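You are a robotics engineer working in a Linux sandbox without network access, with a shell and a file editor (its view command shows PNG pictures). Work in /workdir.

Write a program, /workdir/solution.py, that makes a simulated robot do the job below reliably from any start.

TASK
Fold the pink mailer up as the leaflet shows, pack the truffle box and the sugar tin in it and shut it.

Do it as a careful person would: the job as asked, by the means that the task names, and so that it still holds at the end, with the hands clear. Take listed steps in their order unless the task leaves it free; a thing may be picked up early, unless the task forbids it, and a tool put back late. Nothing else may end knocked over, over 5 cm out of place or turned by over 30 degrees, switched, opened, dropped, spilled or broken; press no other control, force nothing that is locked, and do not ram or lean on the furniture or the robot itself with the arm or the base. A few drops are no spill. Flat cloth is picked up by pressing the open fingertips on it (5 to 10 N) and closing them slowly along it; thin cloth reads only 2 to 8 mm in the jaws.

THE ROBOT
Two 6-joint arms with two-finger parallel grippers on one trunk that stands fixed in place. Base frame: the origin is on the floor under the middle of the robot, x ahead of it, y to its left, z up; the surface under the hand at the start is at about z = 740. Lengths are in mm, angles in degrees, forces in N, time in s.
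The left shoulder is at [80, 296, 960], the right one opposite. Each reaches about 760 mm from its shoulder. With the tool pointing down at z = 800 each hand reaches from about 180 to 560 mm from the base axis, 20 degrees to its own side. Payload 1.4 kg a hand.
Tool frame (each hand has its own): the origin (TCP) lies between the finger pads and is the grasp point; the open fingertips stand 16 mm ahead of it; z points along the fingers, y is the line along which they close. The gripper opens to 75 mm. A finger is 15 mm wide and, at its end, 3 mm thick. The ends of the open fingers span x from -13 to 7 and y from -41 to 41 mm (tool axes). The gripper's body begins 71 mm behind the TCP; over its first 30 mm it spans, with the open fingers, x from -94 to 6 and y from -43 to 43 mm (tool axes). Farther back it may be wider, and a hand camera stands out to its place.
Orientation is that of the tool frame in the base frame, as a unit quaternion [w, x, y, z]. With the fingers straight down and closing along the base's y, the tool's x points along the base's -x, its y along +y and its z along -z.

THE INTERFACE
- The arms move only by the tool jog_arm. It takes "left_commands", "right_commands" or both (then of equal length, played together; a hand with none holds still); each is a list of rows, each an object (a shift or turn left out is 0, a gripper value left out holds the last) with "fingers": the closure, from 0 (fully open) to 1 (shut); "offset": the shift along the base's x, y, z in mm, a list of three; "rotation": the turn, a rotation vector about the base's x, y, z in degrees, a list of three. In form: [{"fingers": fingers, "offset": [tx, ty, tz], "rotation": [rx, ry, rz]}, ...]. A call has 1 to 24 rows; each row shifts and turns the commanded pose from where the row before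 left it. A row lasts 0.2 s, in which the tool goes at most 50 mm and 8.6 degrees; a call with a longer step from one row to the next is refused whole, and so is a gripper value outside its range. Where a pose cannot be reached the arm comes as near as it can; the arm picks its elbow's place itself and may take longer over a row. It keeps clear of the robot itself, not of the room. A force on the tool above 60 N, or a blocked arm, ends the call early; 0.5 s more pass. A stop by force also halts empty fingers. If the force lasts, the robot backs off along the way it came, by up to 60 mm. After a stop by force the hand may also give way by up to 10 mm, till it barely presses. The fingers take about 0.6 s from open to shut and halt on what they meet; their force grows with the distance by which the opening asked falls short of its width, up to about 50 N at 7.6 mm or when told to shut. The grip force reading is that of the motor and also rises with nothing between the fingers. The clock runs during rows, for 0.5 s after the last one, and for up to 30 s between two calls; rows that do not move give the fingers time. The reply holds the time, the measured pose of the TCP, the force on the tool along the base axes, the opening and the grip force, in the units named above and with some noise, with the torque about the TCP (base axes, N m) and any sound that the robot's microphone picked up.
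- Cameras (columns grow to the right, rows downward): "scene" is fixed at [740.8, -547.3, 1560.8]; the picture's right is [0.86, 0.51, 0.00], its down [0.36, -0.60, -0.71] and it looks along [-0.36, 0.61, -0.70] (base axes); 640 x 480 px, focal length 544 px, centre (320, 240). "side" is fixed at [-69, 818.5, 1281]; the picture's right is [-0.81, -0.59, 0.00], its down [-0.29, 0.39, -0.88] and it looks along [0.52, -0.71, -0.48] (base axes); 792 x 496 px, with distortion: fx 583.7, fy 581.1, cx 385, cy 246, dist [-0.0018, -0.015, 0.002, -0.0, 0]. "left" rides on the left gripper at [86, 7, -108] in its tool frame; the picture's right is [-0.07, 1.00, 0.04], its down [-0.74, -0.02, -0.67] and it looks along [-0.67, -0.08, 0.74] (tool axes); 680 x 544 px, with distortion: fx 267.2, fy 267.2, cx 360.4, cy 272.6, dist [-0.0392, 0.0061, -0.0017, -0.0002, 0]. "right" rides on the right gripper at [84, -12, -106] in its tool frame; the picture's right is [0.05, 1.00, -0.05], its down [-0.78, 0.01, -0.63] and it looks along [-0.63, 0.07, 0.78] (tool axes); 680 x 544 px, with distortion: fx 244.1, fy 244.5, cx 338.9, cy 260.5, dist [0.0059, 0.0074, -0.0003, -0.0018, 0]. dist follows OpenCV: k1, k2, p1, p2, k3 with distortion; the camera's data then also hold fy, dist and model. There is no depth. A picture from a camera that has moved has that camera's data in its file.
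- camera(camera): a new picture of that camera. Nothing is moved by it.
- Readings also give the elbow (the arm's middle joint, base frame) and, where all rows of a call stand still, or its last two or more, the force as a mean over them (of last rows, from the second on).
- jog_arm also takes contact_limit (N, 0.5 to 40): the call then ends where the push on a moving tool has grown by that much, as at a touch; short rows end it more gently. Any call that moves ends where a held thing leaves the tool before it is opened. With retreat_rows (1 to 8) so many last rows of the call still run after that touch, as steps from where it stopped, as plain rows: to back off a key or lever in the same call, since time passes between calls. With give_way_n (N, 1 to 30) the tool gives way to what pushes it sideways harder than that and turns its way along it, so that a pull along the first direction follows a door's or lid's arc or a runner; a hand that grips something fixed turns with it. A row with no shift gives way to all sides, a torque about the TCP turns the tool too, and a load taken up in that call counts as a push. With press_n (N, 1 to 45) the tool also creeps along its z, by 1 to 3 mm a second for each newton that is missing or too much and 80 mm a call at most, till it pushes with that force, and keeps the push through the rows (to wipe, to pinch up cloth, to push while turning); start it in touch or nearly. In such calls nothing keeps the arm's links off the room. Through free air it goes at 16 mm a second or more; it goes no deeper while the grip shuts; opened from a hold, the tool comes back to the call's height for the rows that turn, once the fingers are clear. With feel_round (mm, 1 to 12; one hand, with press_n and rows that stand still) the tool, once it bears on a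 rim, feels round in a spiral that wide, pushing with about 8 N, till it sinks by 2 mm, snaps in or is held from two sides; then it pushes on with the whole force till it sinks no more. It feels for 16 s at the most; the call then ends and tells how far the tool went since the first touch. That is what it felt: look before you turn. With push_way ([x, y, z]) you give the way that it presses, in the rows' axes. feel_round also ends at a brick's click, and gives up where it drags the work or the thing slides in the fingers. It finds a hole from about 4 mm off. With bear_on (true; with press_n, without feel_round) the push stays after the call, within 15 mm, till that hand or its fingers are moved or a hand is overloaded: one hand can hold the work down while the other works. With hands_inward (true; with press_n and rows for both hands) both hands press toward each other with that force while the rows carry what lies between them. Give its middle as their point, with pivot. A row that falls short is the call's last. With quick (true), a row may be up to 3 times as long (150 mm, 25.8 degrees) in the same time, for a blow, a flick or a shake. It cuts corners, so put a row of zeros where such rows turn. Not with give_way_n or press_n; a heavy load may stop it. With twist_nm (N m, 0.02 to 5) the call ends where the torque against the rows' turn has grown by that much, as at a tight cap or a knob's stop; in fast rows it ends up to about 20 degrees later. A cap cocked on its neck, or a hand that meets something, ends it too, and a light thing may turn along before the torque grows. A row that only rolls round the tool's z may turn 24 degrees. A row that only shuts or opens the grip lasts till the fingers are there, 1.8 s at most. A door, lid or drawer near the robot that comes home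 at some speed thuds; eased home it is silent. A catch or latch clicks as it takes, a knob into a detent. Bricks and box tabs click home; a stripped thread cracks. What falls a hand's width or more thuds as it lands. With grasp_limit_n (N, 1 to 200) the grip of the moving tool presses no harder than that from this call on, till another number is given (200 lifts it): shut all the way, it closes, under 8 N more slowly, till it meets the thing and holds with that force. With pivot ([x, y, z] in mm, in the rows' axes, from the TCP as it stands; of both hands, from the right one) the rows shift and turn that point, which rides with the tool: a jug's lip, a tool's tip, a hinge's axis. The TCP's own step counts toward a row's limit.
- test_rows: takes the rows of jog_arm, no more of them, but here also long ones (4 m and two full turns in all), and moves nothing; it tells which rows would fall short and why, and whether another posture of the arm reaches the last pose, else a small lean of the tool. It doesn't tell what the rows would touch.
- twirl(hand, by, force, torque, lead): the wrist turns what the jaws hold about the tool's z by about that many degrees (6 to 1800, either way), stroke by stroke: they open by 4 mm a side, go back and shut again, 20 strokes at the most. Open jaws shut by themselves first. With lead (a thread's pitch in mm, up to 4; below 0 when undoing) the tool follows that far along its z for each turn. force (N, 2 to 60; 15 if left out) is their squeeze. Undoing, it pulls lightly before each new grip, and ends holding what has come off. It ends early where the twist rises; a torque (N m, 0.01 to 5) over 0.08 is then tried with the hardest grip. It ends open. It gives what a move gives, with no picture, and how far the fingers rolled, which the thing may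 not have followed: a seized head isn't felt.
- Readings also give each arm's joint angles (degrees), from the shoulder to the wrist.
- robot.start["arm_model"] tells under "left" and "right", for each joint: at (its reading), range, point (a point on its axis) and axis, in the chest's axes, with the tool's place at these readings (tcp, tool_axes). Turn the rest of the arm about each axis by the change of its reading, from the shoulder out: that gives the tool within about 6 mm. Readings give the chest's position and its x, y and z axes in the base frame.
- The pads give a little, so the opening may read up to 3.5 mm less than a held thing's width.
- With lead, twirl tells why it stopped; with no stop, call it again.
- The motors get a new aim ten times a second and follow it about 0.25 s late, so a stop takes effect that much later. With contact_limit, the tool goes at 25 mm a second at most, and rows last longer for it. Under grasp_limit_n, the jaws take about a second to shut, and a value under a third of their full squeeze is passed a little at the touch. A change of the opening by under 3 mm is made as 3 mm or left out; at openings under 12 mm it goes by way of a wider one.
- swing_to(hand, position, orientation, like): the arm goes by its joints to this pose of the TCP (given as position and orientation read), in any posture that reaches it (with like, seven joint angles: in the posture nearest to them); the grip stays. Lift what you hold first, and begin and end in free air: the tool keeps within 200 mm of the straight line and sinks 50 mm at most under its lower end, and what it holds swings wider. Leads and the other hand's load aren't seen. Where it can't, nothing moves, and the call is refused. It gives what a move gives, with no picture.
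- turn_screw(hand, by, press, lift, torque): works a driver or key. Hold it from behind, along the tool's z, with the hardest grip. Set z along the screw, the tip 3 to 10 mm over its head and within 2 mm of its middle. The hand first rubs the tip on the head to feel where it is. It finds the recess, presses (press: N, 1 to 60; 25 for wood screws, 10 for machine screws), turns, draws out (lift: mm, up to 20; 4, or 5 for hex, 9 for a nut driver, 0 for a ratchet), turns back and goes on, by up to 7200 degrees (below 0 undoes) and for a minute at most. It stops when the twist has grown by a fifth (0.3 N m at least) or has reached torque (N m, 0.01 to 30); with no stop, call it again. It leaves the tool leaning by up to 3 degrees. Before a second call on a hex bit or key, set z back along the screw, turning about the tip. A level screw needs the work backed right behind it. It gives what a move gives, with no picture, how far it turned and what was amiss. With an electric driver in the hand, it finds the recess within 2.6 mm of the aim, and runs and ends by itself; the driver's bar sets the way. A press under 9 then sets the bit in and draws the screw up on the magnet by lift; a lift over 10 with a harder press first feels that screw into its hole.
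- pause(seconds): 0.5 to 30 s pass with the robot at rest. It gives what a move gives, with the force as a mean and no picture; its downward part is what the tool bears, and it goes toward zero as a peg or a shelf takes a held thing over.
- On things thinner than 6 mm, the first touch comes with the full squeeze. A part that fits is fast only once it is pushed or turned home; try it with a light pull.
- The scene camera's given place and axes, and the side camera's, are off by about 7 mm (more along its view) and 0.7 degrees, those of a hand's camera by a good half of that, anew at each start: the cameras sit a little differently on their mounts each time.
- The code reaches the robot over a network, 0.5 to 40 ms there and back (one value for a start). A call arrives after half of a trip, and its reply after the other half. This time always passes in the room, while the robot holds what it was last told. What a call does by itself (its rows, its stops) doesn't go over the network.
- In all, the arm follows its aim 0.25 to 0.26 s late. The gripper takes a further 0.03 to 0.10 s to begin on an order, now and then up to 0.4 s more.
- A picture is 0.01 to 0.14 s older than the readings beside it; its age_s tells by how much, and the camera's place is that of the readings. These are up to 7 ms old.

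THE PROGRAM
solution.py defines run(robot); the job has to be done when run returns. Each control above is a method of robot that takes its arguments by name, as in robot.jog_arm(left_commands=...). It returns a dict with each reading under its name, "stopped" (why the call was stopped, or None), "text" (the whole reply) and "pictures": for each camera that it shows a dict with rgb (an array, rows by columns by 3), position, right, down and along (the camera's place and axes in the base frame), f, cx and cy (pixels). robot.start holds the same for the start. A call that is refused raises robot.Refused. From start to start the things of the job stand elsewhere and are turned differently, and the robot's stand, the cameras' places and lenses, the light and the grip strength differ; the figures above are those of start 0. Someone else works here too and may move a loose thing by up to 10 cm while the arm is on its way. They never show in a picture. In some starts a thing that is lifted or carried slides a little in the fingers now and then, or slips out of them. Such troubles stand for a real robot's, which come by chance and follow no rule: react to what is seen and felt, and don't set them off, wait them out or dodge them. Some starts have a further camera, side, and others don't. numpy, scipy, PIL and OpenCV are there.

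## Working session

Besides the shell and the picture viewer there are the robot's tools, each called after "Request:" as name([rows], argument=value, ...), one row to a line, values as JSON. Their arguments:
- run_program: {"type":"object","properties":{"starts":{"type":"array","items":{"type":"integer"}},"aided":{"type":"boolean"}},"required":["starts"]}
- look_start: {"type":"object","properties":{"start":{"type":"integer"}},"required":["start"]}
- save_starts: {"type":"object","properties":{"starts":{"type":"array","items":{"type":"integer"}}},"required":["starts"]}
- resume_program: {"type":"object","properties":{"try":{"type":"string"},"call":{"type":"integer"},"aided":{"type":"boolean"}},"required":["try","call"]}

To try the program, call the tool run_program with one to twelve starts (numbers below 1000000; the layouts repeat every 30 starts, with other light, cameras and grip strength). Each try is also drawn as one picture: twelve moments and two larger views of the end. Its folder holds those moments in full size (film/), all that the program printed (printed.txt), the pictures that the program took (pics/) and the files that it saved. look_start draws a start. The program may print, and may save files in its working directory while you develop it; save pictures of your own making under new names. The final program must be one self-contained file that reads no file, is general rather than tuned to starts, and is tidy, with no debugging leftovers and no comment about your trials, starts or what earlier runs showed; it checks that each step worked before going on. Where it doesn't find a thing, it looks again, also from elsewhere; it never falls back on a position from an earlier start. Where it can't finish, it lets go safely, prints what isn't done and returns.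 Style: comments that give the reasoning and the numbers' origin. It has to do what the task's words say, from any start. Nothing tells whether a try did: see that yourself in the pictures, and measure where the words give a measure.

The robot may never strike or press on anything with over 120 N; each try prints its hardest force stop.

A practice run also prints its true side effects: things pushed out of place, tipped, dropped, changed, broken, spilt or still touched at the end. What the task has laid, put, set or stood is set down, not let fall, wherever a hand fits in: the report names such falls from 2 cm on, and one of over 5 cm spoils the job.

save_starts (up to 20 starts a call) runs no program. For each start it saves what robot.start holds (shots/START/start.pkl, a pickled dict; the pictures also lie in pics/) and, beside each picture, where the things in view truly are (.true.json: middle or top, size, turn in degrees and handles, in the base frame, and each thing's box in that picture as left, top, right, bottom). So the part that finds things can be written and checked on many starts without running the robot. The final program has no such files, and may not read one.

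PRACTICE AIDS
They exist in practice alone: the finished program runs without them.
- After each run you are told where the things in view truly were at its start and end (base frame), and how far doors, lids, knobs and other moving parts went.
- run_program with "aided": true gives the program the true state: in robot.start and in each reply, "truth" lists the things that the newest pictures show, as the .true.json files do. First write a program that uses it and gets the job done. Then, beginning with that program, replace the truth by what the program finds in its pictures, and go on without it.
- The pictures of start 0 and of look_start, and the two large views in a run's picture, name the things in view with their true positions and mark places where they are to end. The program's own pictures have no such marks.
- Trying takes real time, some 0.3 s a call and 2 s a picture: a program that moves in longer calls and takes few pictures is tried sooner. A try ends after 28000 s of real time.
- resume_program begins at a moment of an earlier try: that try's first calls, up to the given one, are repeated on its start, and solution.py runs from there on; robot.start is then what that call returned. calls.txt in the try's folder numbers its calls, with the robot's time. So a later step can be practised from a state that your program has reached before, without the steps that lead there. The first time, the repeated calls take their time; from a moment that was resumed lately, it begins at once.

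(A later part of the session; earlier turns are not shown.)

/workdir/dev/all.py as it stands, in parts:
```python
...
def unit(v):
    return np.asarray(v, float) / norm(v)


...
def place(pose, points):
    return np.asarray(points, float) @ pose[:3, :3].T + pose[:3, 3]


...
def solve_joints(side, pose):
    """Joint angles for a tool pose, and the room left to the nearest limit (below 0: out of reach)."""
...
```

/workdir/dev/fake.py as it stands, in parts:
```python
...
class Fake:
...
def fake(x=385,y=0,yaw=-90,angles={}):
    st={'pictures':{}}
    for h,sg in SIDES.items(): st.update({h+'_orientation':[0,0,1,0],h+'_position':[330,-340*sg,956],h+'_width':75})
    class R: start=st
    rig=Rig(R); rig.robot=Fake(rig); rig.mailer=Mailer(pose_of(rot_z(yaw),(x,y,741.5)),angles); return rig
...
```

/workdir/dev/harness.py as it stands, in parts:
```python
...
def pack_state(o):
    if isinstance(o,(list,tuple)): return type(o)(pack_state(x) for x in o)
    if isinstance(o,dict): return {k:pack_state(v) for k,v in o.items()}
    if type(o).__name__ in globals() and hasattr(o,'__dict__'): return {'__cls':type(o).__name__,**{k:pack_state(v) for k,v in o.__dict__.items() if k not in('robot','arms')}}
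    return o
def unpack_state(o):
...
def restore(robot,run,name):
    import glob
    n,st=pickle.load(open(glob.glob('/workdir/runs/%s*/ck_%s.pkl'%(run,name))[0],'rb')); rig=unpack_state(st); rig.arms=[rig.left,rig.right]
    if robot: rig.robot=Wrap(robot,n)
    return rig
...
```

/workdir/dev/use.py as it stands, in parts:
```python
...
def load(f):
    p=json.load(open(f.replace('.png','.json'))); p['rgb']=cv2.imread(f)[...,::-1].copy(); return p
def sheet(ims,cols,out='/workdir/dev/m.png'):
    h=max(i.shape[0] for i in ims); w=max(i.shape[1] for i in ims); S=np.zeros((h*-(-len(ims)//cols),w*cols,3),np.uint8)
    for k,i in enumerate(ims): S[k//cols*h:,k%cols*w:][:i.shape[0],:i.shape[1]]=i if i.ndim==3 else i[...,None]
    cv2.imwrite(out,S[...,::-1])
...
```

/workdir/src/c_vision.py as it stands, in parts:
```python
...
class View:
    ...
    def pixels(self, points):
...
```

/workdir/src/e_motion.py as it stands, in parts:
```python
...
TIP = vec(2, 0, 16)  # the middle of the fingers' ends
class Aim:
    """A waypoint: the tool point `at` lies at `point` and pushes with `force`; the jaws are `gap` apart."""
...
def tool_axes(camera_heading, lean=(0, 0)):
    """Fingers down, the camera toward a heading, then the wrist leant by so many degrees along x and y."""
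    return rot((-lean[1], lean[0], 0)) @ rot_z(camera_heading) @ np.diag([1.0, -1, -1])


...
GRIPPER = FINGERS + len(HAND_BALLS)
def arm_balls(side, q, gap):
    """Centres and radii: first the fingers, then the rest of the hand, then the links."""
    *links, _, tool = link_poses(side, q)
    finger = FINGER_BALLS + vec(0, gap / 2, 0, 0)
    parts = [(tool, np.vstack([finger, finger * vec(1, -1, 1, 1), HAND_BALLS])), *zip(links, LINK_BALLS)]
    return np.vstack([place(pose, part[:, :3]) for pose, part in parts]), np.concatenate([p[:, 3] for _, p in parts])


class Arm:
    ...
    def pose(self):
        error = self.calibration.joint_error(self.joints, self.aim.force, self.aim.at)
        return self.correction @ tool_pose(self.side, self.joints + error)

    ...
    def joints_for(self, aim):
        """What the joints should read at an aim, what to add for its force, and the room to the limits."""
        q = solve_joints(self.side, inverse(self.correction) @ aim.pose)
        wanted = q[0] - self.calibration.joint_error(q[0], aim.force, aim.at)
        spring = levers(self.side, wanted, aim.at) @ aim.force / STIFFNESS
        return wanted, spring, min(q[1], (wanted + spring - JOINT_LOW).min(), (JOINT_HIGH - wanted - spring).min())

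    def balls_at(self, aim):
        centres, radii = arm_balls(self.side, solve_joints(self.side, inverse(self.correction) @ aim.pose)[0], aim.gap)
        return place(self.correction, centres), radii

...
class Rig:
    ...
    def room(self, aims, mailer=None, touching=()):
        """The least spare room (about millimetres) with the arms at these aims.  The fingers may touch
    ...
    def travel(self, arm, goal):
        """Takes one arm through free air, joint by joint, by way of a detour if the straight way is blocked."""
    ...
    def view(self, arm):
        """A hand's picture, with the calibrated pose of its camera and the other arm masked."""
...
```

```bash
cd /workdir; cat src/e_motion.py src/g_survey.py
```

```text
# ------------------------------------------------------------------------------------------------
# Moving.  The joints are springs, so a push is made by commanding each joint beyond its place by
# torque / stiffness, and it is felt from how far the joints stay behind their command.
# ------------------------------------------------------------------------------------------------

STIFFNESS = np.radians([80, 80, 80, 10, 10, 10])  # N m per degree, from pressing on the table
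FRICTION_LAG = vec(0.16, 0.32, 0.26, 0.3, 0.24, 0.2)  # degrees by which a moving joint trails
OPEN = 75.0
TIP = vec(2, 0, 16)  # the middle of the fingers' ends


class Aim:
    """A waypoint: the tool point `at` lies at `point` and pushes with `force`; the jaws are `gap` apart."""

    def __init__(self, point, axes, gap, at=TIP, force=(0, 0, 0)):
        self.point, self.axes, self.gap = vec(*point), axes, gap
        self.at, self.force = vec(*at), vec(*force)
        self.pose = pose_of(axes, self.point - axes @ self.at)

    def but(self, shift=0, **changes):
        given = dict(point=self.point + shift, axes=self.axes, gap=self.gap, at=self.at, force=self.force)
        return Aim(**given | changes)

    def slack(self, shift=0):
        return self.but(shift, force=(0, 0, 0))

    def toward(self, other, share):
        def mix(first, second):
            return first + (second - first) * share

        return Aim(mix(place(self.pose, other.at), other.point),
                   rot(rotvec_of(other.axes @ self.axes.T) * share) @ self.axes,
                   mix(self.gap, other.gap), other.at, mix(self.force, other.force))


def tool_axes(camera_heading, lean=(0, 0)):
    """Fingers down, the camera toward a heading, then the wrist leant by so many degrees along x and y."""
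    return rot((-lean[1], lean[0], 0)) @ rot_z(camera_heading) @ np.diag([1.0, -1, -1])


def balls(*stations):
    """A row of touching balls through stations (x, y, z, radius)."""
    return np.vstack([steps(vec(*a), vec(*b), max(4, 0.4 * (a[3] + b[3]))) for a, b in zip(stations, stations[1:])])


# The robot's shape as balls, from the given sizes and from pictures.  A finger is a three-cornered
# plate: its edge on the camera's side runs along z, the other at 45 degrees.
FINGER_BALLS = np.vstack([balls((5.7, 1.3, 14.7, 1.3), (-4, 11, -48, 11)),
                          balls((-1.5, 1.3, 14.7, 1.3), (-30, 6, -22, 6), (-52, 9, -43, 9), (-82, 11, -56, 11))])
HAND_BALLS = np.vstack([*(balls((-82, y, -68, 13), (-6, y, -68, 13)) for y in (-30, 0, 30)),
                        balls((-44, 0, -166, 29), (-44, 0, -100, 29)), balls((-10, 0, -120, 9), (75, 0, -120, 9)),
                        [(90, 0, -116, 24)]])
LINK_BALLS = [balls((0, 0, 130, 33), (0, 0, 264, 38)), balls((0, 0, 0, 48), (60, 0, 60, 48), (110, 0, 60, 30), (245, 0, 60, 30)),
              vec((0, 0, 0, 36), (74, 0, 50, 32), (74, 0, 70, 32))]
FINGERS = 2 * len(FINGER_BALLS)
GRIPPER = FINGERS + len(HAND_BALLS)


def arm_balls(side, q, gap):
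    """Centres and radii: first the fingers, then the rest of the hand, then the links."""
    *links, _, tool = link_poses(side, q)
    finger = FINGER_BALLS + vec(0, gap / 2, 0, 0)
    parts = [(tool, np.vstack([finger, finger * vec(1, -1, 1, 1), HAND_BALLS])), *zip(links, LINK_BALLS)]
    return np.vstack([place(pose, part[:, :3]) for pose, part in parts]), np.concatenate([p[:, 3] for _, p in parts])


class Arm:
    """One arm: what it was told, what it reads, and where it truly is."""

    def __init__(self, side, reply):
        self.side, self.sign = side, SIDES[side]
        self.calibration = Calibration(side)
        self.correction = np.eye(4)
        self.lag, self.trim = np.zeros(6), np.zeros(6)
        self.read(reply)
        self.told_gap = self.gap
        self.start_afresh()

    def read(self, reply):
        w, x, y, z = reply[f"{self.side}_orientation"]
        self.reading = pose_of(Rotation.from_quat([x, y, z, w]).as_matrix(), reply[f"{self.side}_position"])
        self.joints = solve_joints(self.side, self.reading)[0]
        self.gap = reply[f"{self.side}_width"]

    def start_afresh(self):
        self.told, self.wanted, self.lag = self.reading, self.joints, np.zeros(6)
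        self.aim_here()

    def aim_here(self):
        pose = self.correction @ tool_pose(self.side, self.wanted + self.calibration.joint_error(self.wanted))
        self.aim = Aim(place(pose, TIP), pose[:3, :3], self.told_gap)

    @property
    def pose(self):
        error = self.calibration.joint_error(self.joints, self.aim.force, self.aim.at)
        return self.correction @ tool_pose(self.side, self.joints + error)

    @property
    def point(self):
        return place(self.pose, self.aim.at)

    @property
    def push(self):
        """The force that the tool exerts, good to a newton or two."""
        behind = (solve_joints(self.side, self.told)[0] - self.lag - self.trim - self.joints) / FRICTION_LAG
        slopes = levers(self.side, self.joints, self.aim.at) / (STIFFNESS * FRICTION_LAG)[:, None]
        return np.linalg.lstsq(slopes, behind, rcond=None)[0]

    def joints_for(self, aim):
        """What the joints should read at an aim, what to add for its force, and the room to the limits."""
        q = solve_joints(self.side, inverse(self.correction) @ aim.pose)
        wanted = q[0] - self.calibration.joint_error(q[0], aim.force, aim.at)
        spring = levers(self.side, wanted, aim.at) @ aim.force / STIFFNESS
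        return wanted, spring, min(q[1], (wanted + spring - JOINT_LOW).min(), (JOINT_HIGH - wanted - spring).min())

    def balls_at(self, aim):
        centres, radii = arm_balls(self.side, solve_joints(self.side, inverse(self.correction) @ aim.pose)[0], aim.gap)
        return place(self.correction, centres), radii

    def row_to(self, aim):
        wanted, spring, _ = self.joints_for(aim)
        self.lag = np.clip(self.lag + 2 * (wanted - self.wanted), -FRICTION_LAG, FRICTION_LAG)
        change = change_between(self.told, tool_pose(self.side, wanted + spring + self.lag + self.trim))
        change /= max(1, norm(change[:3]) / 49, norm(change[3:]) / 8.5)
        self.told = pose_of(rot(change[3:]) @ self.told[:3, :3], self.told[:3, 3] + change[:3])
        self.aim, self.wanted = aim, wanted
        if abs(aim.gap - self.told_gap) > 3.1 or aim.gap == 0:  # The jaws make no steps under 3 mm.
            self.told_gap = aim.gap
        return {"offset": change[:3].tolist(), "rotation": change[3:].tolist(),
                "fingers": float(np.clip(1 - self.told_gap / OPEN, 0, 1))}


class Rig:
    """Both arms and the cameras, with what is known of the things that they must keep clear of."""

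    def __init__(self, robot):
        self.robot = robot
        self.left, self.right = self.arms = [Arm(side, robot.start) for side in SIDES]
        self.fixed_cameras = [name for name in ("scene", "side") if name in robot.start["pictures"]]
        self.mailer = None
        self.clicks = 0

    @property
    def table(self):
        return self.mailer.middle[2] - HALF_CARD

    def other(self, arm):
        return self.left if arm is self.right else self.right

    def take(self, reply):
        for arm in self.arms:
            arm.read(reply)
        self.clicks += reply["text"].count("click")

    def follow(self, paths, speed=30, rest=0, **options):
        """Runs arms through their lists of aims side by side, at `speed` millimetres a row."""
        rows = {arm: [] for arm in paths}
        for i in range(max(len(path) for path in paths.values())):
            legs = {arm: (arm.aim, path[min(i, len(path) - 1)]) for arm, path in paths.items()}
            # A newton of push is some 4 mm of command.
            count = math.ceil(max(max(norm(end.point - place(start.pose, end.at)) / speed, 0.5,
                                      norm(end.force - start.force) * 4 / max(speed, 10),
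                                      norm(rotvec_of(end.axes @ start.axes.T)) / min(7.5, speed))
                                  for start, end in legs.values()) - 1e-6)
            for arm, (start, end) in legs.items():
                rows[arm] += [arm.row_to(start.toward(end, (k + 1) / count)) for k in range(count)]
        rows = {f"{arm.side}_commands": own + [{"offset": [0, 0, 0]}] * rest for arm, own in rows.items()}
        for first in range(0, max(map(len, rows.values())), 24):
            reply = self.robot.jog_arm(**{key: own[first:first + 24] for key, own in rows.items()}, **options)
            self.take(reply)
            if reply["stopped"] or "short" in reply["text"]:
                for arm in paths:
                    arm.start_afresh()
                raise Trouble(f"a move ended early: {reply['stopped'] or 'out of reach'}")

    def move(self, arm, *aims, **options):
        self.follow({arm: aims}, **options)

    def room(self, aims, mailer=None, touching=()):
        """The least spare room (about millimetres) with the arms at these aims.  The fingers may touch
        the table and the panels named."""
        mailer, spare, shapes = mailer or self.mailer, [], []
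        for arm, aim in aims.items():
            wanted, spring, joint_room = arm.joints_for(aim)
            if joint_room < 0:
                return joint_room - 50
            centres, radii = arm.balls_at(aim)
            spare += [2 * joint_room, (centres[FINGERS:, 2] - radii[FINGERS:]).min() - self.table - 8,
                      (mailer.distance(centres[FINGERS:]) - radii[FINGERS:]).min() - 3,
                      (mailer.distance(centres[:FINGERS], touching) - radii[:FINGERS]).min() * 2]
            # The robot keeps itself clear by the commanded posture, which includes the push.
            told = arm_balls(arm.side, wanted + spring, aim.gap)[0] if spring.any() else centres
            spare.append((told[:, 0] - radii)[np.r_[:GRIPPER, -3:0]].min() - 160)
            shapes.append((centres, told))
        if len(shapes) == 2:
            true, told = (cdist(first, second) - radii - radii[:, None] for first, second in zip(*shapes))
            spare += [true.min() - 3, told[GRIPPER:].min() - 22, told[:, GRIPPER:].min() - 22]
        return min(spare)

    def travel(self, arm, goal):
        """Takes one arm through free air, joint by joint, by way of a detour if the straight way is blocked."""
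        other, start = self.other(arm), arm.aim.slack()
        arm.correction = arm.calibration.root

        def between(first, last):
            ends = [solve_joints(arm.side, inverse(arm.correction) @ aim.pose)[0] for aim in (first, last)]
            poses = [arm.correction @ tool_pose(arm.side, q) for q in steps(*ends, 5)[1:-1]]
            return [Aim(place(pose, TIP), pose[:3, :3], last.gap) for pose in poses] + [last]

        def spare(aim):
            return min(self.room({arm: aim, other: other.aim}), place(aim.pose, TIP)[2] - self.table - 50)

        def room_along(path):
            # Near its ends a path can have no more room than they have.
            least = np.inf
            for k in sorted(range(len(path) - 1), key=lambda k: abs(k - len(path) / 2)):
                least = min(least, spare(path[k]) - min(20, at_start - 3 + 3 * k, at_goal + 3 * (len(path) - k - 3)))
                if least < best[0]:
                    break
            return least

        def detours(aim):
            return [[], *([aim.but(shift)] for shift in (
                60 * EZ, -90 * aim.axes[:, 2], vec(0, -90 * arm.sign, 50), vec(-60, -40 * arm.sign, 50), 150 * EZ))]

        at_start, at_goal, best = spare(start), spare(goal), (-np.inf, None)
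        routes = [[start, *out, *middle, *back, goal] for out in detours(start) for back in detours(goal)
                  for middle in ([], [self.parked(arm)])]
        for route in sorted(routes, key=len):
            if all(arm.joints_for(aim)[2] > 0 for aim in route[1:]):
                path = [aim for leg in zip(route, route[1:]) for aim in between(*leg)]
                best = max(best, (room_along(path), path), key=lambda entry: entry[0])
                if best[0] >= 0:
                    break
        if best[0] < -15:
            raise Trouble(f"no free way for the {arm.side} arm")
        *path, before, goal = start, *best[1]
        self.move(arm, *[*path, before][1:], *(before.toward(goal, share) for share in (0.6, 0.9, 1)), speed=45)
        # What is left of the miss in free air is the error in the robot's own weight compensation.
        arm.trim = arm.trim + 0.3 * (arm.wanted - arm.joints)

    def parked(self, arm):
        return Aim((330, -340 * arm.sign, self.table + 200), tool_axes(180), arm.aim.gap)

    def park(self, *arms):
        for arm in arms:
            if norm(place(arm.aim.pose, TIP) - self.parked(arm).point) > 20:
                self.travel(arm, self.parked(arm))

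    def fixed_views(self):
        return [View(self.robot.camera(camera=name)["pictures"][name]) for name in self.fixed_cameras]

    def view(self, arm):
        """A hand's picture, with the calibrated pose of its camera and the other arm masked."""
        view = View(self.robot.camera(camera=arm.side)["pictures"][arm.side])
        arm.correction = arm.calibration.root
        view.side, view.joints, view.gap = arm.side, arm.joints, arm.gap
        view.mount = inverse(arm.reading) @ view.pose
        view.pose = arm.pose @ arm.calibration.mount(view.mount)
        view.anchor, view.doubt = arm.pose[:3, 3], vec(1.5, 1.5, 1.5, 0.35, 0.35, 0.35)
        centres, radii = self.other(arm).balls_at(self.other(arm).aim)
        sizes = 1.25 * radii * view.focal[0] / np.maximum((centres - view.eye) @ view.pose[:3, 2], 40)
        for pixel, size in zip(view.pixels(centres[GRIPPER:]), sizes[GRIPPER:]):
            cv2.circle(view.hidden, tuple(int(c) for c in pixel), int(size), 1, -1)
        return view


# ------------------------------------------------------------------------------------------------
# Looking round.
# ------------------------------------------------------------------------------------------------

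CAMERA_PLACE = vec(86, 0, -108)
CLEAR_SIGHT = unit((-0.45, 0, 0.89))  # the middle of what the hand does not hide from its camera


def sighting(target, axes, distance, gap=OPEN):
    """The aim from which the hand's camera sees a point from this far."""
    return Aim(target - distance * axes @ CLEAR_SIGHT + axes @ (TIP - CAMERA_PLACE), axes, gap)


def calibration_aims(rig, arm, count=9):
    """Postures that show the blank and differ as much as they can, in a short round."""
    target = rig.mailer.point(0, 50, 0)
    homeward = heading(arm_root(arm.side) - target)
    choices = [sighting(target, tool_axes(homeward + turn, lean), distance) for turn in range(-100, 101, 25)
               for lean in itertools.product((-35, -15, 5, 25), (-35, -12, 12, 35)) for distance in (290, 370)]
    choices = [aim for aim in choices if aim.point[2] > rig.table + 120 and 260 < aim.point[0] < 540
               and rig.room({arm: aim, rig.other(arm): rig.other(arm).aim}) > 20]
    joints = vec(arm.joints, *(arm.joints_for(aim)[0] for aim in choices))
    apart, picked = cdist(*[joints * vec(3, 2, 1.5, 1, 1.2, 0.6)] * 2), [0]
    for _ in range(min(count, len(choices))):
        picked.append(int(apart[picked].min(0).argmax()))
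    tour = [picked.pop(0)]
    while picked:
        tour.append(picked.pop(int(np.abs(joints[picked] - joints[tour[-1]]).max(1).argmin())))
    return [choices[i - 1] for i in tour[1:]]


def adopt_calibration(rig, views, touches=()):
    calibrations, blank, miss = calibrate(views, touches, rig.mailer.pose)
    for view in (*views, *touches):
        view.pose = blank @ inverse(rig.mailer.pose) @ view.pose
    rig.mailer = Mailer(blank)
    for arm in rig.arms:
        arm.calibration = calibrations[arm.side]
        arm.correction = arm.calibration.root
        arm.aim_here()
    return miss


def touch_blank(rig, arm):
    """A view with the fingertips resting on the blank, which tells how far they are from the camera."""
    spots = sorted(itertools.product((-50, 0, 50), (-30, 30)),
                   key=lambda spot: norm(rig.mailer.point(*spot, 0) - arm_root(arm.side)))
    hold = choose(holds(rig, arm, spots), lambda aim: [rig.room({arm: aim.slack()}, touching=INDEX)]).but(gap=0)
    rig.travel(arm, hold.slack(40 * EZ))
    rig.move(arm, hold.slack(), hold.but(force=-3 * EZ), speed=10)
    view = rig.view(arm)
    view.doubt = view.doubt * 2
    share = fit_mailer([view], rig.mailer, 0.01)[1]
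    rig.move(arm, hold.slack(), hold.slack(60 * EZ))
    rig.park(arm)
    return [view] if share > 0.65 else []


def survey(rig):
    """Finds the blank and calibrates both arms on it.  Gives the hands' views."""
    views = [View(picture) for picture in rig.robot.start["pictures"].values()]
    rig.mailer = Mailer(search_blank(views, 741.5)[0])
    views = []
    rig.park(*rig.arms)
    for arm in rig.arms:
        for aim in calibration_aims(rig, arm):
            rig.travel(arm, aim)
            view = rig.view(arm)
            yaw = round(heading(rig.mailer.axes[:, 0]))
            seen = search_blank([view], rig.mailer.middle[2], range(yaw - 9, yaw + 10, 3))[0]
            view.pose, view.doubt = rig.mailer.pose @ inverse(seen) @ view.pose, vec(8, 8, 8, 2, 2, 2)
            if [fit_mailer([view], rig.mailer, 0.01) for _ in range(2)][-1][1] > 0.65:
                views.append(view)
        rig.park(arm)
    adopt_calibration(rig, views)
    print([a.calibration.values[12:15] for a in rig.arms])
    miss = adopt_calibration(rig, views, [view for arm in rig.arms for view in touch_blank(rig, arm)])
    print([a.calibration.values[12:15] for a in rig.arms])
    print(f"Calibrated on {len(views)} pictures to {miss:.1f} mm.")
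    return views


def look(rig, *arms, shift=4, creases=None):
    """Measures the mailer anew from where these hands are, and corrects their own places by the same fit."""
    views = [rig.view(arm) for arm in arms]
    given = [view.pose for view in views]
    mailer, share = fit_mailer(views, rig.mailer, shift, creases)
    rig.mailer = mailer
    for arm, view, pose in zip(arms, views, given):
        arm.correction = view.pose @ inverse(pose) @ arm.calibration.root
    return share
```

```bash
cd /workdir; cat src/i_flaps.py dev/harness.py dev/e.py dev/mk.sh dev/use.py dev/fake.py dev/ed.py dev/mont.py
```

```text
# ------------------------------------------------------------------------------------------------
# Lifting and creasing flaps.  The card keeps only a good half of any bend, so a flap that is to
# stand upright by itself has to be folded nearly flat first.
# ------------------------------------------------------------------------------------------------

CREASE_STIFFNESS = 0.021  # N mm per degree, for each millimetre of crease
SCOOP_FORCE = 5.5  # Pushing on a cut edge with this gives friction enough to lift it.
HOLD_FORCE = 16.0


def crease_torque(name, angle):
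    """About what it takes (N mm) to bend a crease this far for the first time."""
    corners = PANELS[INDEX[name]].corners
    return CREASE_STIFFNESS * norm(corners[1] - corners[0]) * min(angle, 0.45 * angle + 4)


def choose(options, room_of, enough=8):
    """The first of the options that leaves enough room, or else the one that leaves most."""
    best = (-np.inf, None)
    for option in options:
        least = np.inf
        for room in room_of(option):
            least = min(least, room)
            if least <= best[0]:
                break
        best = max(best, (least, option), key=lambda entry: entry[0])
        if best[0] >= enough:
            break
    if best[0] < -4:
        raise Trouble("the hands find no room")
    return best[1]


def trailing_tip(axes, gap, behind):
    """The lowest point of the inner face of the finger that lies toward `behind`."""
    return vec(2 - np.clip(40 * axes[2, 0], -4.5, 4.5), math.copysign(gap / 2, axes[:, 1] @ behind), 16)


def holds(rig, arm, spots):
    """Ways for a hand to press the card down with both fingertips at one of these spots."""
    for x, y in spots:
        point = rig.mailer.point(x, y, HALF_CARD)
        for lean, turn in itertools.product((15, 30, 42), (0, 25, -25, 50, -50, 75, -75)):
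            toward = heading(arm_root(arm.side) - point) + turn
            yield Aim(point, tool_axes(toward, lean * vec(cos(toward), sin(toward))), 50, (6.5, 0, 16), -HOLD_FORCE * EZ)


def fold_path(mailer, name, across, axes, last, gap=45):
    """The inner face of a finger pushes on the flap's edge and lifts it by friction, slides 15 mm down
    its outer face as it comes upright, and folds it over.  Gives the aims and the flap's angles."""
    panel = PANELS[INDEX[name]]
    outward = -panel.outward[0]
    length = np.ptp(panel.corners @ outward)
    root = outward * (panel.corners[0] @ outward) + np.abs(panel.axis) * across - HALF_CARD * EZ
    at = trailing_tip(axes, gap, mailer.way(*outward))
    first = max(mailer.angles[name], 0)
    aims, angles = [], np.r_[np.arange(first, 70, 5), steps(max(first, 70), last, 8)]
    for angle in angles:
        frame = mailer.folded({name: angle}).frame(name)
        along = frame[:3, :3] @ outward
        depth = np.clip(max(length * sin(first), (angle - 25) / 3), 0, 15)
        lean = SCOOP_FORCE * np.clip((70 - angle) / 35, 0, 1) * (1 if first < 10 else 0.6)
        aims.append(Aim(place(frame, root + length * outward) + depth * (axes[:, 2] if angle < 80 else -along), axes,
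                        gap, at, frame[:3, 2] * crease_torque(name, angle) / (length - depth) - lean * along))
    return aims, angles


def fold_over(rig, arm, name, last, acrosses, spots):
    """Folds a flap whose crease lies on the table to the angle `last`, while the other hand holds the blank."""
    holder, panel = rig.other(arm), PANELS[INDEX[name]]
    outward = -panel.outward[0]
    homeward = panel.axis * np.sign(rig.mailer.way(*panel.axis) @ (arm_root(arm.side) - rig.mailer.middle))

    def path_for(across, pitch):
        axes = rig.mailer.axes @ tool_axes(heading(homeward), 10 * outward + pitch * homeward)
        return fold_path(rig.mailer, name, across, axes, last)

    def options():
        for pitch, across in itertools.product((0, 12, 24, 36), acrosses):
            aims, angles = path_for(across, pitch)
            if min(arm.joints_for(aim)[2] for aim in aims[::3]) > 3:
                stages = [(aims[i], rig.mailer.folded({name: angles[i]})) for i in (-1, 0, len(aims) // 2)]
                yield from ((across, pitch, stages, hold) for hold in holds(rig, holder, spots))

    across, pitch, stages, hold = choose(options(), lambda option: (
        rig.room({arm: aim, holder: option[3]}, mailer, INDEX) for aim, mailer in option[2]))
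    print('fold', name, across, pitch, place(inverse(rig.mailer.pose), hold.point), rig.mailer.axes.T @ hold.axes[:, 2] * 10)
    before = rig.mailer
    rig.travel(holder, hold.slack(20 * EZ))
    rig.travel(arm, stages[1][0].slack(rig.mailer.way(*outward) * 8 + 30 * EZ))
    look(rig, arm, holder)
    hold = hold.but(point=place(rig.mailer.pose @ inverse(before.pose), hold.point))
    aims = path_for(across, pitch)[0]
    behind = rig.mailer.way(*outward)

    def run(*aims, **options):
        against = [hold.but(force=hold.force - aim.force * vec(1, 1, 0)) for aim in aims]
        rig.follow({arm: aims, holder: against}, **options)

    # The fingertip sticks to the table, so it may only just touch it on its way to the edge.
    outside = aims[0].slack(6 * behind)
    rig.follow({arm: [outside.but(6 * EZ), outside.but(-EZ)], holder: [hold.slack(), hold]}, speed=12)
    show(rig, arm)
    floor = max(0, (arm.point - outside.point)[2]) - 0.7
    run(outside.but(floor * EZ), aims[0].slack(floor * EZ), aims[0].but(floor * EZ), speed=4, rest=1)
    show(rig, arm)
    found = behind * np.clip((arm.point - aims[0].point) @ behind, -5, 1) + floor * EZ
    run(aims[0].toward(aims[1], 0.4).but(found), *(aim.but(found) for aim in aims[1:]), speed=7)
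    show(rig, arm); show(rig, holder); truth(rig, arm.side, 'scene')
    rest = [aim.slack() for aim in aims[:-11:-2]]
    rig.follow({arm: [*rest, rest[-1].but(40 * EZ)], holder: [hold]}, speed=20)
    rig.move(holder, hold.slack(), hold.slack(40 * EZ), speed=20)
    look(rig, arm, holder, creases={name: 5})


# ---- development harness (not part of the final program) ----
import pickle, os, time, traceback
np.set_printoptions(precision=1,suppress=True,linewidth=200)
SHORT={p.name:''.join(w[0] for w in p.name.split()) for p in PANELS}
class Wrap:
    def __init__(s,robot,n=0): s.r=robot; s.start=robot.start; s.n=n; s.truth={}; s.pics=[]; s.t=0
    def __getattr__(s,k):
        def f(**kw):
            s.n+=1; r=getattr(s.r,k)(**kw); s.t=r.get('t',s.t)
            if k=='camera': s.truth.update({t['name']:t for t in r.get('truth') or []}); s.pic=r['pictures'][kw['camera']]
            for l in r['text'].split('\n'):
                if 'sound' in l or 'short' in l: print('  #%d'%s.n,l[:200])
            return r
        return f
def angs(d): return ' '.join('%s=%.0f'%(SHORT[k],v) for k,v in d.items() if abs(v)>.7)
def truth(rig,*cams,tag='',use=False):
    R=rig.robot
    if cams: R.truth={}
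    for c in cams: R.camera(camera=c); cv2.imwrite('p%03d_%s.jpg'%(R.n,c),np.asarray(R.pic['rgb'],np.uint8)[...,::-1])
    m=R.truth.get('pink mailer'); A={p.name:R.truth['pink mailer '+p.name]['now'] for p in PANELS[1:] if 'pink mailer '+p.name in R.truth}
    if m: print('  #%d TRUE'%R.n,tag,[int(v) for v in m['centre']],int(m['yaw']),m['tilt'] or '',angs(A))
    if use: rig.mailer=rig.mailer.folded(A)
    return A
def show(rig,arm,tag=''):
    M=rig.mailer; print('  #%d'%rig.robot.n,tag,arm.side[0],place(inverse(M.pose),arm.point),'err',M.axes.T@(arm.point-arm.aim.point),'push',M.axes.T@arm.push,'w',arm.gap)
_look=look
def look(rig,*arms,**kw):
    R=rig.robot; R.truth={}; guess=rig.mailer; got=[]; v0=rig.view
    def view(arm):
        v=v0(arm); got.append(({**R.pic,'rgb':cv2.imencode('.png',np.asarray(R.pic['rgb'],np.uint8))[1]},arm.side,v.pose,v.anchor,np.packbits(v.hidden)))
        if CHEAT: rig.mailer=rig.mailer.folded({p.name:R.truth['pink mailer '+p.name]['now'] for p in PANELS[1:] if 'pink mailer '+p.name in R.truth})
        return v
    rig.view=view
    try: r=_look(rig,*arms,**kw)
    finally:
        del rig.view
        pickle.dump(dict(views=got,pose=guess.pose,angles=guess.angles,kw=kw,truth=R.truth,out=(rig.mailer.pose,rig.mailer.angles)),open('look%03d.pkl'%R.n,'wb'))
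    M=rig.mailer
    if VERBOSE:
        print('  #%d look'%R.n,''.join(a.side[0] for a in arms),'%.2f'%r,M.middle[:2],'%.1f'%heading(M.axes[:,0]),angs({k:M.angles[k] for k in kw.get('creases') or {}}),'corr',*[place(a.correction@inverse(a.calibration.root),a.point)-a.point for a in arms]); truth(rig)
    return r
def pack_state(o):
    if isinstance(o,(list,tuple)): return type(o)(pack_state(x) for x in o)
    if isinstance(o,dict): return {k:pack_state(v) for k,v in o.items()}
    if type(o).__name__ in globals() and hasattr(o,'__dict__'): return {'__cls':type(o).__name__,**{k:pack_state(v) for k,v in o.__dict__.items() if k not in('robot','arms')}}
    return o
def unpack_state(o):
    if isinstance(o,(list,tuple)): return type(o)(unpack_state(x) for x in o)
    if isinstance(o,dict):
        d={k:unpack_state(v) for k,v in o.items() if k!='__cls'}
        if '__cls' not in o: return d
        x=object.__new__(globals()[o['__cls']]); x.__dict__.update(d)
        if o['__cls']=='Mailer': x.__init__(x.pose,x.angles)
        return x
    return o
def save(rig,name):
    pickle.dump((rig.robot.n,pack_state(rig)),open('ck_%s.pkl'%name,'wb')); print('CK',name,'call',rig.robot.n,'t %.0f'%rig.robot.t)
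def restore(robot,run,name):
    import glob
    n,st=pickle.load(open(glob.glob('/workdir/runs/%s*/ck_%s.pkl'%(run,name))[0],'rb')); rig=unpack_state(st); rig.arms=[rig.left,rig.right]
    if robot: rig.robot=Wrap(robot,n)
    return rig
CHEAT=False; VERBOSE=True
CHEAT=True; VERBOSE=False
def run(robot):
    rig=restore(robot,'024_start21','cal'); arm,holder=rig.right,rig.left; name='front wall'; M=rig.mailer
    hold=[h for h in holds(rig,holder,[(-40,50)])][16]; behind=M.way(0,-1,0)
    rig.travel(holder,hold.slack(20*EZ)); rig.move(holder,hold.slack(),hold)
    def run(*aims, **o): rig.follow({arm: aims, holder: [hold.but(force=hold.force*1.3 - aim.force * vec(1, 1, 0)) for aim in aims]}, **o)
    for tilt,pitch in ((10,0),(20,0),(5,0),(10,25)):
        axes=M.axes@tool_axes(0,(pitch,-tilt)); a0=fold_path(rig.mailer,name,40,axes,160,60)[0][0]
        rig.travel(arm,a0.slack(8*behind+30*EZ)); look(rig,arm)
        for F,sp in ((3,1),(5.5,1),(5.5,6),(9,1)):
            a0=fold_path(rig.mailer.folded({name:0}),name,40,axes,160,60)[0][0]; o=a0.slack(4*behind)
            run(o.but(6*EZ),o.but(-EZ),speed=12); fl=(arm.point-o.point)[2]-1.5
            run(a0.but(fl*EZ,force=-behind*F),speed=4,rest=2); e=M.axes.T@(arm.point-a0.point); p=M.axes.T@arm.push
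            run(*[a0.but(fl*EZ+M.way(0,e[1]+67-67*cos(a),67*sin(a)),force=M.way(0,F*cos(a),-F*sin(a)+a/8)) for a in np.arange(sp,12.1,sp)],speed=10)
            rig.robot.camera(camera='right'); t=rig.robot.truth['pink mailer front wall']['now']
            print(tilt,pitch,F,sp,'fl %.1f'%fl,e[1:],p[1:],'->',t,place(inverse(M.pose),arm.point)[1:],(M.axes.T@arm.push)[1:])
            run(arm.aim.slack(),o.but(15*EZ),speed=15)
            if t>3: run(o.but(25*EZ),o.but(25*EZ-15*behind),o.but(-15*behind,force=-3*EZ),o.but(25*EZ-15*behind),o.but(25*EZ)); look(rig,arm)
#!/bin/bash
cd /workdir; cat src/*.py dev/harness.py dev/e.py > solution.py; python -m py_compile solution.py
import glob,pickle,json,sys,time
exec(compile(''.join(open(f).read() for f in sorted(glob.glob('/workdir/src/*.py'))),'/workdir/dev/all.py','exec'))
open('/workdir/dev/all.py','w').write(''.join(open(f).read() for f in sorted(glob.glob('/workdir/src/*.py'))))
np.set_printoptions(precision=1,suppress=True,linewidth=200)
def things(s):
    T={}
    for f in sorted(glob.glob(f'/workdir/shots/{s}/pics/*.true.json')):
        for t in json.load(open(f))['things']: T[t['name']]=t
    return T
def start(s): return pickle.load(open(f'/workdir/shots/{s}/start.pkl','rb'))
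def load(f):
    p=json.load(open(f.replace('.png','.json'))); p['rgb']=cv2.imread(f)[...,::-1].copy(); return p
def sheet(ims,cols,out='/workdir/dev/m.png'):
    h=max(i.shape[0] for i in ims); w=max(i.shape[1] for i in ims); S=np.zeros((h*-(-len(ims)//cols),w*cols,3),np.uint8)
    for k,i in enumerate(ims): S[k//cols*h:,k%cols*w:][:i.shape[0],:i.shape[1]]=i if i.ndim==3 else i[...,None]
    cv2.imwrite(out,S[...,::-1])
exec(open('/workdir/dev/harness.py').read())
"kinematic stand-in for the robot, to try planning offline"
from use import *
import use
class Fake:
    def __init__(s,rig): s.rig=rig; s.n=0; s.t=0; s.truth={}; s.rows=0
    def jog_arm(s,**kw):
        s.n+=1; s.rows+=max(len(v) for k,v in kw.items() if 'commands' in k); r={'stopped':None,'text':''}
        for a in s.rig.arms:
            T=tool_pose(a.side,a.wanted); q=Rotation.from_matrix(T[:3,:3]).as_quat(); r[a.side+'_orientation']=[q[3],*q[:3]]; r[a.side+'_position']=T[:3,3]; r[a.side+'_width']=max(a.told_gap,2)
        return r
def fake(x=385,y=0,yaw=-90,angles={}):
    st={'pictures':{}}
    for h,sg in SIDES.items(): st.update({h+'_orientation':[0,0,1,0],h+'_position':[330,-340*sg,956],h+'_width':75})
    class R: start=st
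    rig=Rig(R); rig.robot=Fake(rig); rig.mailer=Mailer(pose_of(rot_z(yaw),(x,y,741.5)),angles); return rig
use.look=lambda *a,**k:1; use.show=use.truth=lambda *a,**k:None
def sub(f,*pairs):
    import glob
    f=glob.glob('/workdir/src/%s*'%f)[0] if '/' not in f else f; s=open(f).read()
    for a,b in zip(pairs[::2],pairs[1::2]):
        if isinstance(a,tuple):
            i=s.index(a[0]); j=s.index(a[1],i) if a[1] else len(s); s=s[:i]+b+s[j:]
        else:
            assert s.count(a)==1,(s.count(a),a); s=s.replace(a,b)
    open(f,'w').write(s)
import sys
from PIL import Image, ImageDraw
def mont(fs,out='dev/m.png',cols=3,w=660):
    ims=[Image.open(f).convert('RGB') for f in fs]
    ims=[i.resize((w,int(i.height*w/i.width)),Image.LANCZOS) for i in ims]
    h=max(i.height for i in ims); cols=min(cols,len(ims)); rows=-(-len(ims)//cols)
    W=Image.new('RGB',(w*cols,h*rows))
    for k,i in enumerate(ims):
        ImageDraw.Draw(i).text((4,4),fs[k].split('/')[-1],fill=(255,0,0))
        W.paste(i,((k%cols)*w,(k//cols)*h))
    W.save(out)
if __name__=='__main__':
    mont(sys.argv[3:],cols=int(sys.argv[1]),w=int(sys.argv[2]))
```

View /workdir/start0/pics/000_scene.png

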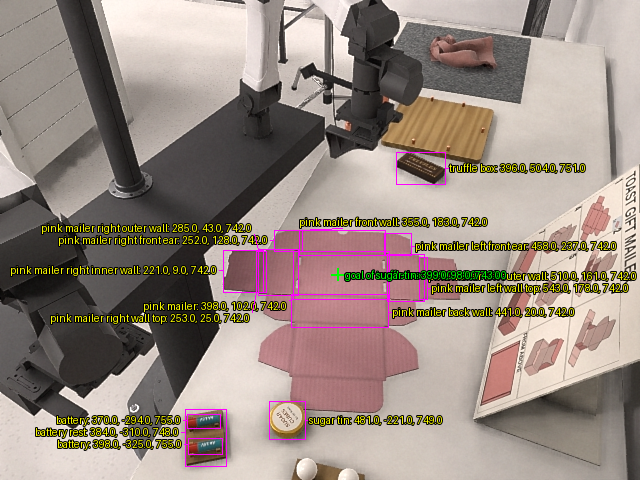

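View /workdir/dev/leaf.png

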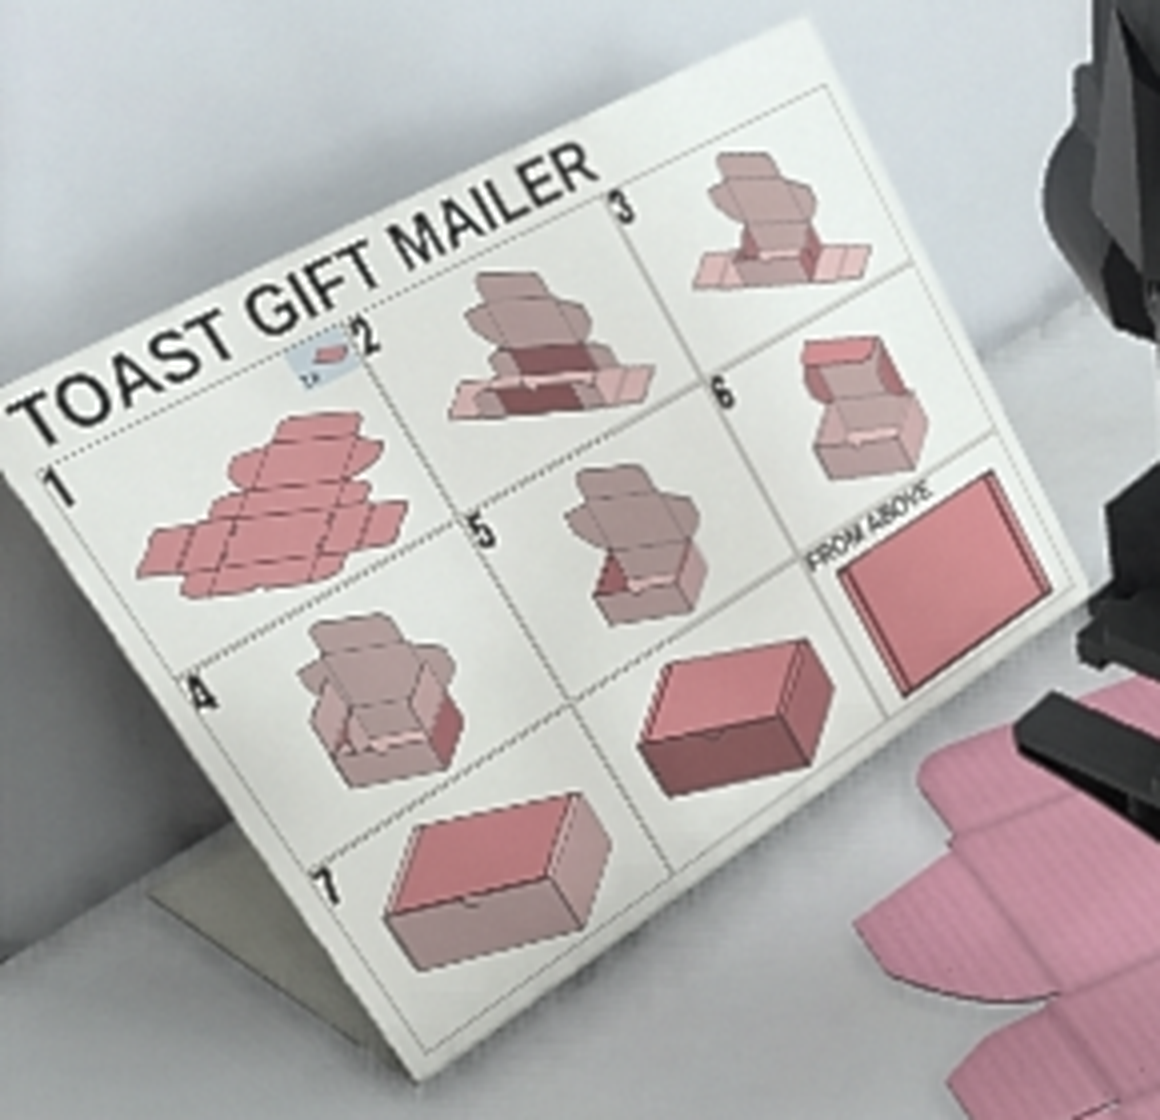

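```bash
cd /workdir; ls runs; ls runs/024_start21 | head -80; python - <<'E'
import json,glob
T={}
for f in sorted(glob.glob('shots/21/pics/*.true.json')):
    for t in json.load(open(f))['things']: T[t['name']]=t
for t in T.values(): print(json.dumps({k:v for k,v in t.items() if k not in('box',)})[:330])
E
```

```text
003_start7
004_start7
005_start7
006_start7
007_start7
008_start7
009_start7
010_start7
011_start7
012_start7
013_start21
013_start7
014_start7
015_start7
016_start7
017_start7
018_start7
019_start7
020_start21
021_start21
022_start21
023_start21
024_start1
024_start21
025_start21
calls.txt
ck_cal.pkl
ck_fw.pkl
ck_lbe.pkl
ck_rbe.pkl
film
film.png
look057.pkl
look067.pkl
look071.pkl
look081.pkl
look085.pkl
look095.pkl
p062_right.jpg
p063_scene.jpg
p076_right.jpg
p077_scene.jpg
p090_left.jpg
p091_scene.jpg
pics
printed.txt
solution.py
{"name": "pink mailer", "centre": [382.0, 38.0, 747.0], "size": [186.0, 118.0, 3.0], "yaw": -86.0, "tilt": 0, "foot_top_z": [745.0, 748.0]}
{"name": "truffle box", "centre": [544.0, 301.0, 755.0], "size": [100.0, 44.0, 21.0], "yaw": 23.0, "tilt": 0, "foot_top_z": [745.0, 766.0]}
{"name": "pink mailer inside", "top": [386.0, 38.0, 748.0], "size": [142.0, 91.0], "yaw": -86.0}
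{"name": "sugar tin", "centre": [346.0, -356.0, 754.0], "size": [56.0, 56.0, 18.0], "yaw": 160.0, "tilt": 0, "foot_top_z": [745.0, 763.0]}
{"name": "pink mailer right front ear", "centre": [300.0, -85.0, 747.0], "handles": [[305.0, -106.0, 747.0]], "moves": "turns", "axis": [-1.0, -0.08, 0.0], "pivot": [296.0, -59.0, 747.0], "now": -0.0, "shut_open": [90.0, 0.0]}
{"name": "pink mailer right wall top", "centre": [394.0, -126.0, 746.0], "moves": "turns", "axis": [-1.0, -0.08, 0.0], "pivot": [394.0, -122.0, 746.0], "now": 0.0, "shut_open": [90.0, 0.0]}
{"name": "pink mailer right outer wall", "centre": [392.0, -89.0, 747.0], "moves": "turns", "axis": [-1.0, -0.08, 0.0], "pivot": [389.0, -55.0, 747.0], "now": -0.0, "shut_open": [90.0, 0.0]}
{"name": "pink mailer right inner wall", "centre": [397.0, -162.0, 746.0], "handles": [[399.0, -187.0, 746.0]], "moves": "turns", "axis": [-1.0, -0.08, 0.0], "pivot": [395.0, -129.0, 746.0], "now": 0.0, "shut_open": [90.0, 0.0]}
{"name": "copper post", "centre": [254.0, 605.0, 776.0], "size": [20.0, 20.0, 62.0], "yaw": -49.0, "tilt": 0, "foot_top_z": [745.0, 807.0]}
{"name": "pink mailer front wall", "centre": [290.0, 30.0, 747.0], "moves": "turns", "axis": [-0.08, 1.0, 0.0], "pivot": [323.0, 33.0, 747.0], "now": 0.0, "shut_open": [90.0, 0.0]}
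{"name": "pink mailer right back ear", "centre": [482.0, -71.0, 747.0], "handles": [[479.0, -92.0, 747.0]], "moves": "turns", "axis": [-1.0, -0.08, 0.0], "pivot": [482.0, -45.0, 747.0], "now": -0.0, "shut_open": [90.0, 0.0]}
{"name": "pink mailer back wall", "centre": [474.0, 45.0, 747.0], "moves": "turns", "axis": [0.08, -1.0, 0.0], "pivot": [441.0, 42.0, 746.0], "now": 0.0, "shut_open": [90.0, 0.0]}
{"name": "napkin holder", "centre": [477.0, 493.0, 760.0], "size": [260.0, 260.0, 30.0], "yaw": -79.0, "tilt": 0, "foot_top_z": [745.0, 775.0]}
```

```bash
cd /workdir; cat > dev/e.py <<'E'
def run(robot):
    rig=restore(robot,'024_start21','cal'); L,R=rig.arms; T=rig.table
    # left camera looks horizontally at the right hand
    la=Aim((400,110,T+170),tool_axes(-90,(0,62)),75)
    rig.travel(L,la); out=[]
    for h,lean,gap in ((180,(0,0),60),(-90,(0,0),60),(100,(0,0),60),(-90,(0,0),0),(180,(0,-70),75),(180,(0,-70),0)):
        a=Aim((400,-90,T+180),tool_axes(h,lean),gap)
        try: rig.travel(R,a)
        except Trouble as e: print(h,e); continue
        v=rig.view(L); out.append((np.asarray(rig.robot.pic['rgb'],np.uint8),pack_state(v)|{'rgb':0,'pink':0,'redness':0},R.pose,R.gap,R.balls_at(Aim(place(R.pose,TIP),R.pose[:3,:3],R.gap))))
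    pickle.dump(out,open('g.pkl','wb'))
E
dev/mk.sh; cd dev; python - <<'E'
from fake import *
rig=fake(); L,R=rig.arms; T=rig.table
la=Aim((400,110,T+170),tool_axes(-90,(0,62)),75); print(L.joints_for(la))
for h,lean,gap in ((180,(0,0),60),(-90,(0,0),60),(100,(0,0),60),(-90,(0,0),0),(180,(0,-70),75)):
    a=Aim((400,-90,T+180),tool_axes(h,lean),gap); print(R.joints_for(a)[2],rig.room({L:la,R:a}))
E
```

```text
(array([ -1.3,  28.1, 115.7,  33.4, -62.4, -92.7]), array([0., 0., 0., 0., 0., 0.]), np.float64(25.330279727242953))
8.918824918682105 17.83764983736421
11.395895637486774 22.791791274973548
12.672316018499146 25.34463203699829
11.395895637486774 22.791791274973548
18.357722626640495 36.71544525328099
```

Request:
resume_program(try="024_start21", call=53, aided=true)

```text
start 21: the program ran to its end; ended at 145 s after 17 calls; force stops 0; side effects: none; picture: runs/026_start21/film.png
truly, at the start (base frame, mm): pink mailer middle [382.0, 38.0, 747.0], turned -86.0 degrees; truffle box middle [544.0, 301.0, 755.0], turned 23.0 degrees; pink mailer inside top [386.0, 38.0, 748.0], turned -86.0 degrees; sugar tin middle [346.0, -356.0, 754.0], turned 160.0 degrees; pink mailer right front ear middle [300.0, -85.0, 747.0], turned to -0.0 degrees (shut 90.0, open 0.0); pink mailer right wall top middle [394.0, -126.0, 746.0], turned to 0.0 degrees (shut 90.0, open 0.0); pink mailer right outer wall middle [392.0, -89.0, 747.0], turned to -0.0 degrees (shut 90.0, open 0.0); pink mailer right inner wall middle [397.0, -162.0, 746.0], turned to 0.0 degrees (shut 90.0, open 0.0); copper post middle [259.0, 445.0, 776.0], turned 49.0 degrees; copper post middle [250.0, 502.0, 776.0], turned -23.0 degrees; copper post middle [292.0,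 380.0, 776.0], turned -50.0 degrees; pink mailer front wall middle [290.0, 30.0, 747.0], turned to 0.0 degrees (shut 90.0, open 0.0); copper post middle [254.0, 605.0, 776.0], turned -49.0 degrees; pink mailer right back ear middle [482.0, -71.0, 747.0], turned to -0.0 degrees (shut 90.0, open 0.0); pink mailer back wall middle [474.0, 45.0, 747.0], turned to 0.0 degrees (shut 90.0, open 0.0); napkin holder middle [477.0, 493.0, 760.0], turned -79.0 degrees
truly, at the end (base frame, mm): pink mailer middle [382.0, 38.0, 746.0], turned -86.0 degrees; truffle box middle [544.0, 301.0, 755.0], turned 23.0 degrees; pink mailer inside top [386.0, 38.0, 748.0], turned -86.0 degrees; sugar tin middle [346.0, -356.0, 754.0], turned 160.0 degrees; pink mailer left outer wall middle [372.0, 164.0, 747.0], turned to 0.0 degrees (shut 90.0, open 0.0); pink mailer right wall top middle [394.0, -126.0, 747.0], turned to 0.0 degrees (shut 90.0, open 0.0); pink mailer right outer wall middle [392.0, -89.0, 747.0], turned to 0.0 degrees (shut 90.0, open 0.0); pink mailer left back ear middle [464.0, 161.0, 747.0], turned to -0.0 degrees (shut 90.0, open 0.0); pink mailer right inner wall middle [397.0, -162.0, 747.0], turned to 0.0 degrees (shut 90.0, open 0.0); pink mailer left wall top middle [369.0, 201.0, 747.0], turned to -0.0 degrees (shut 90.0, open 0.0); pink mailer back wall middle [474.0, 45.0, 747.0], turned to 0.0 degrees (shut 90.0, open 0.0); pink mailer right back ear middle [482.0, -71.0, 747.0], turned to -0.0 degrees (shut 90.0, open 0.0); pink mailer right front ear middle [300.0, -85.0, 747.0], turned to 0.0 degrees (shut 90.0, open 0.0); pink mailer left inner wall middle [366.0, 237.0, 747.0], turned to -0.0 degrees (shut 90.0, open 0.0); pink mailer left front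 ear middle [282.0, 146.0, 747.0], turned to 0.0 degrees (shut 90.0, open 0.0); pink mailer front wall middle [290.0, 30.0, 747.0], turned to 0.0 degrees (shut 90.0, open 0.0)
truly, parts that move: pink mailer right front ear turns from 90 (shut) to 0 (open) degrees: -0 at the start, -0 to -0 on the way, 0 at the end; pink mailer right wall top turns from 90 (shut) to 0 (open) degrees: 0 at the start, 0 to 0 on the way, 0 at the end; pink mailer right outer wall turns from 90 (shut) to 0 (open) degrees: -0 at the start, -0 to -0 on the way, 0 at the end; pink mailer right inner wall turns from 90 (shut) to 0 (open) degrees: 0 at the start, 0 to 0 on the way, 0 at the end; pink mailer front wall turns from 90 (shut) to 0 (open) degrees: 0 at the start, 0 to 0 on the way, 0 at the end; pink mailer right back ear turns from 90 (shut) to 0 (open) degrees: -0 at the start, -0 to -0 on the way, -0 at the end; pink mailer back wall turns from 90 (shut) to 0 (open) degrees: 0 at the start, 0 to 0 on the way, 0 at the end; pink mailer left inner wall turns from 90 (shut) to 0 (open) degrees: -0 at the start, -0 to -0 on the way, -0 at the end
```

```bash
cd /workdir/dev; cat > gv.py <<'E'
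from use import *
D=pickle.load(open('../runs/026_start21/g.pkl','rb')); ims=[]
for rgb,v,pose,gap,_ in D:
    v=unpack_state(v); q=solve_joints('right',pose)[0]; c,r=arm_balls('right',q,gap); c,r=c[:GRIPPER],r[:GRIPPER]
    Z=2; im=cv2.resize((255*(rgb/255.)**.55).astype(np.uint8),None,fx=Z,fy=Z,interpolation=cv2.INTER_CUBIC); m=np.zeros(im.shape[:2],np.uint8)
    S=np.array([unit(x) for x in np.random.RandomState(0).randn(200,3)])
    for cc,rr in zip(c,r):
        p=v.pixels(cc+rr*S)
        if (p>-900).all(): cv2.fillConvexPoly(m,cv2.convexHull(((p+.5)*Z).astype(np.int32)),1)
    im[cv2.morphologyEx(m,cv2.MORPH_GRADIENT,np.ones((2,2),np.uint8))>0]=(255,255,0)
    x,y=(v.pixels(place(pose,(-25,0,-55)))*Z).astype(int); x=np.clip(x,260,im.shape[1]-260); y=np.clip(y,220,im.shape[0]-220)
    ims.append(im[y-220:y+220,x-260:x+260])
sheet(ims,3)
E
python gv.py
```

```text
(no output)
```

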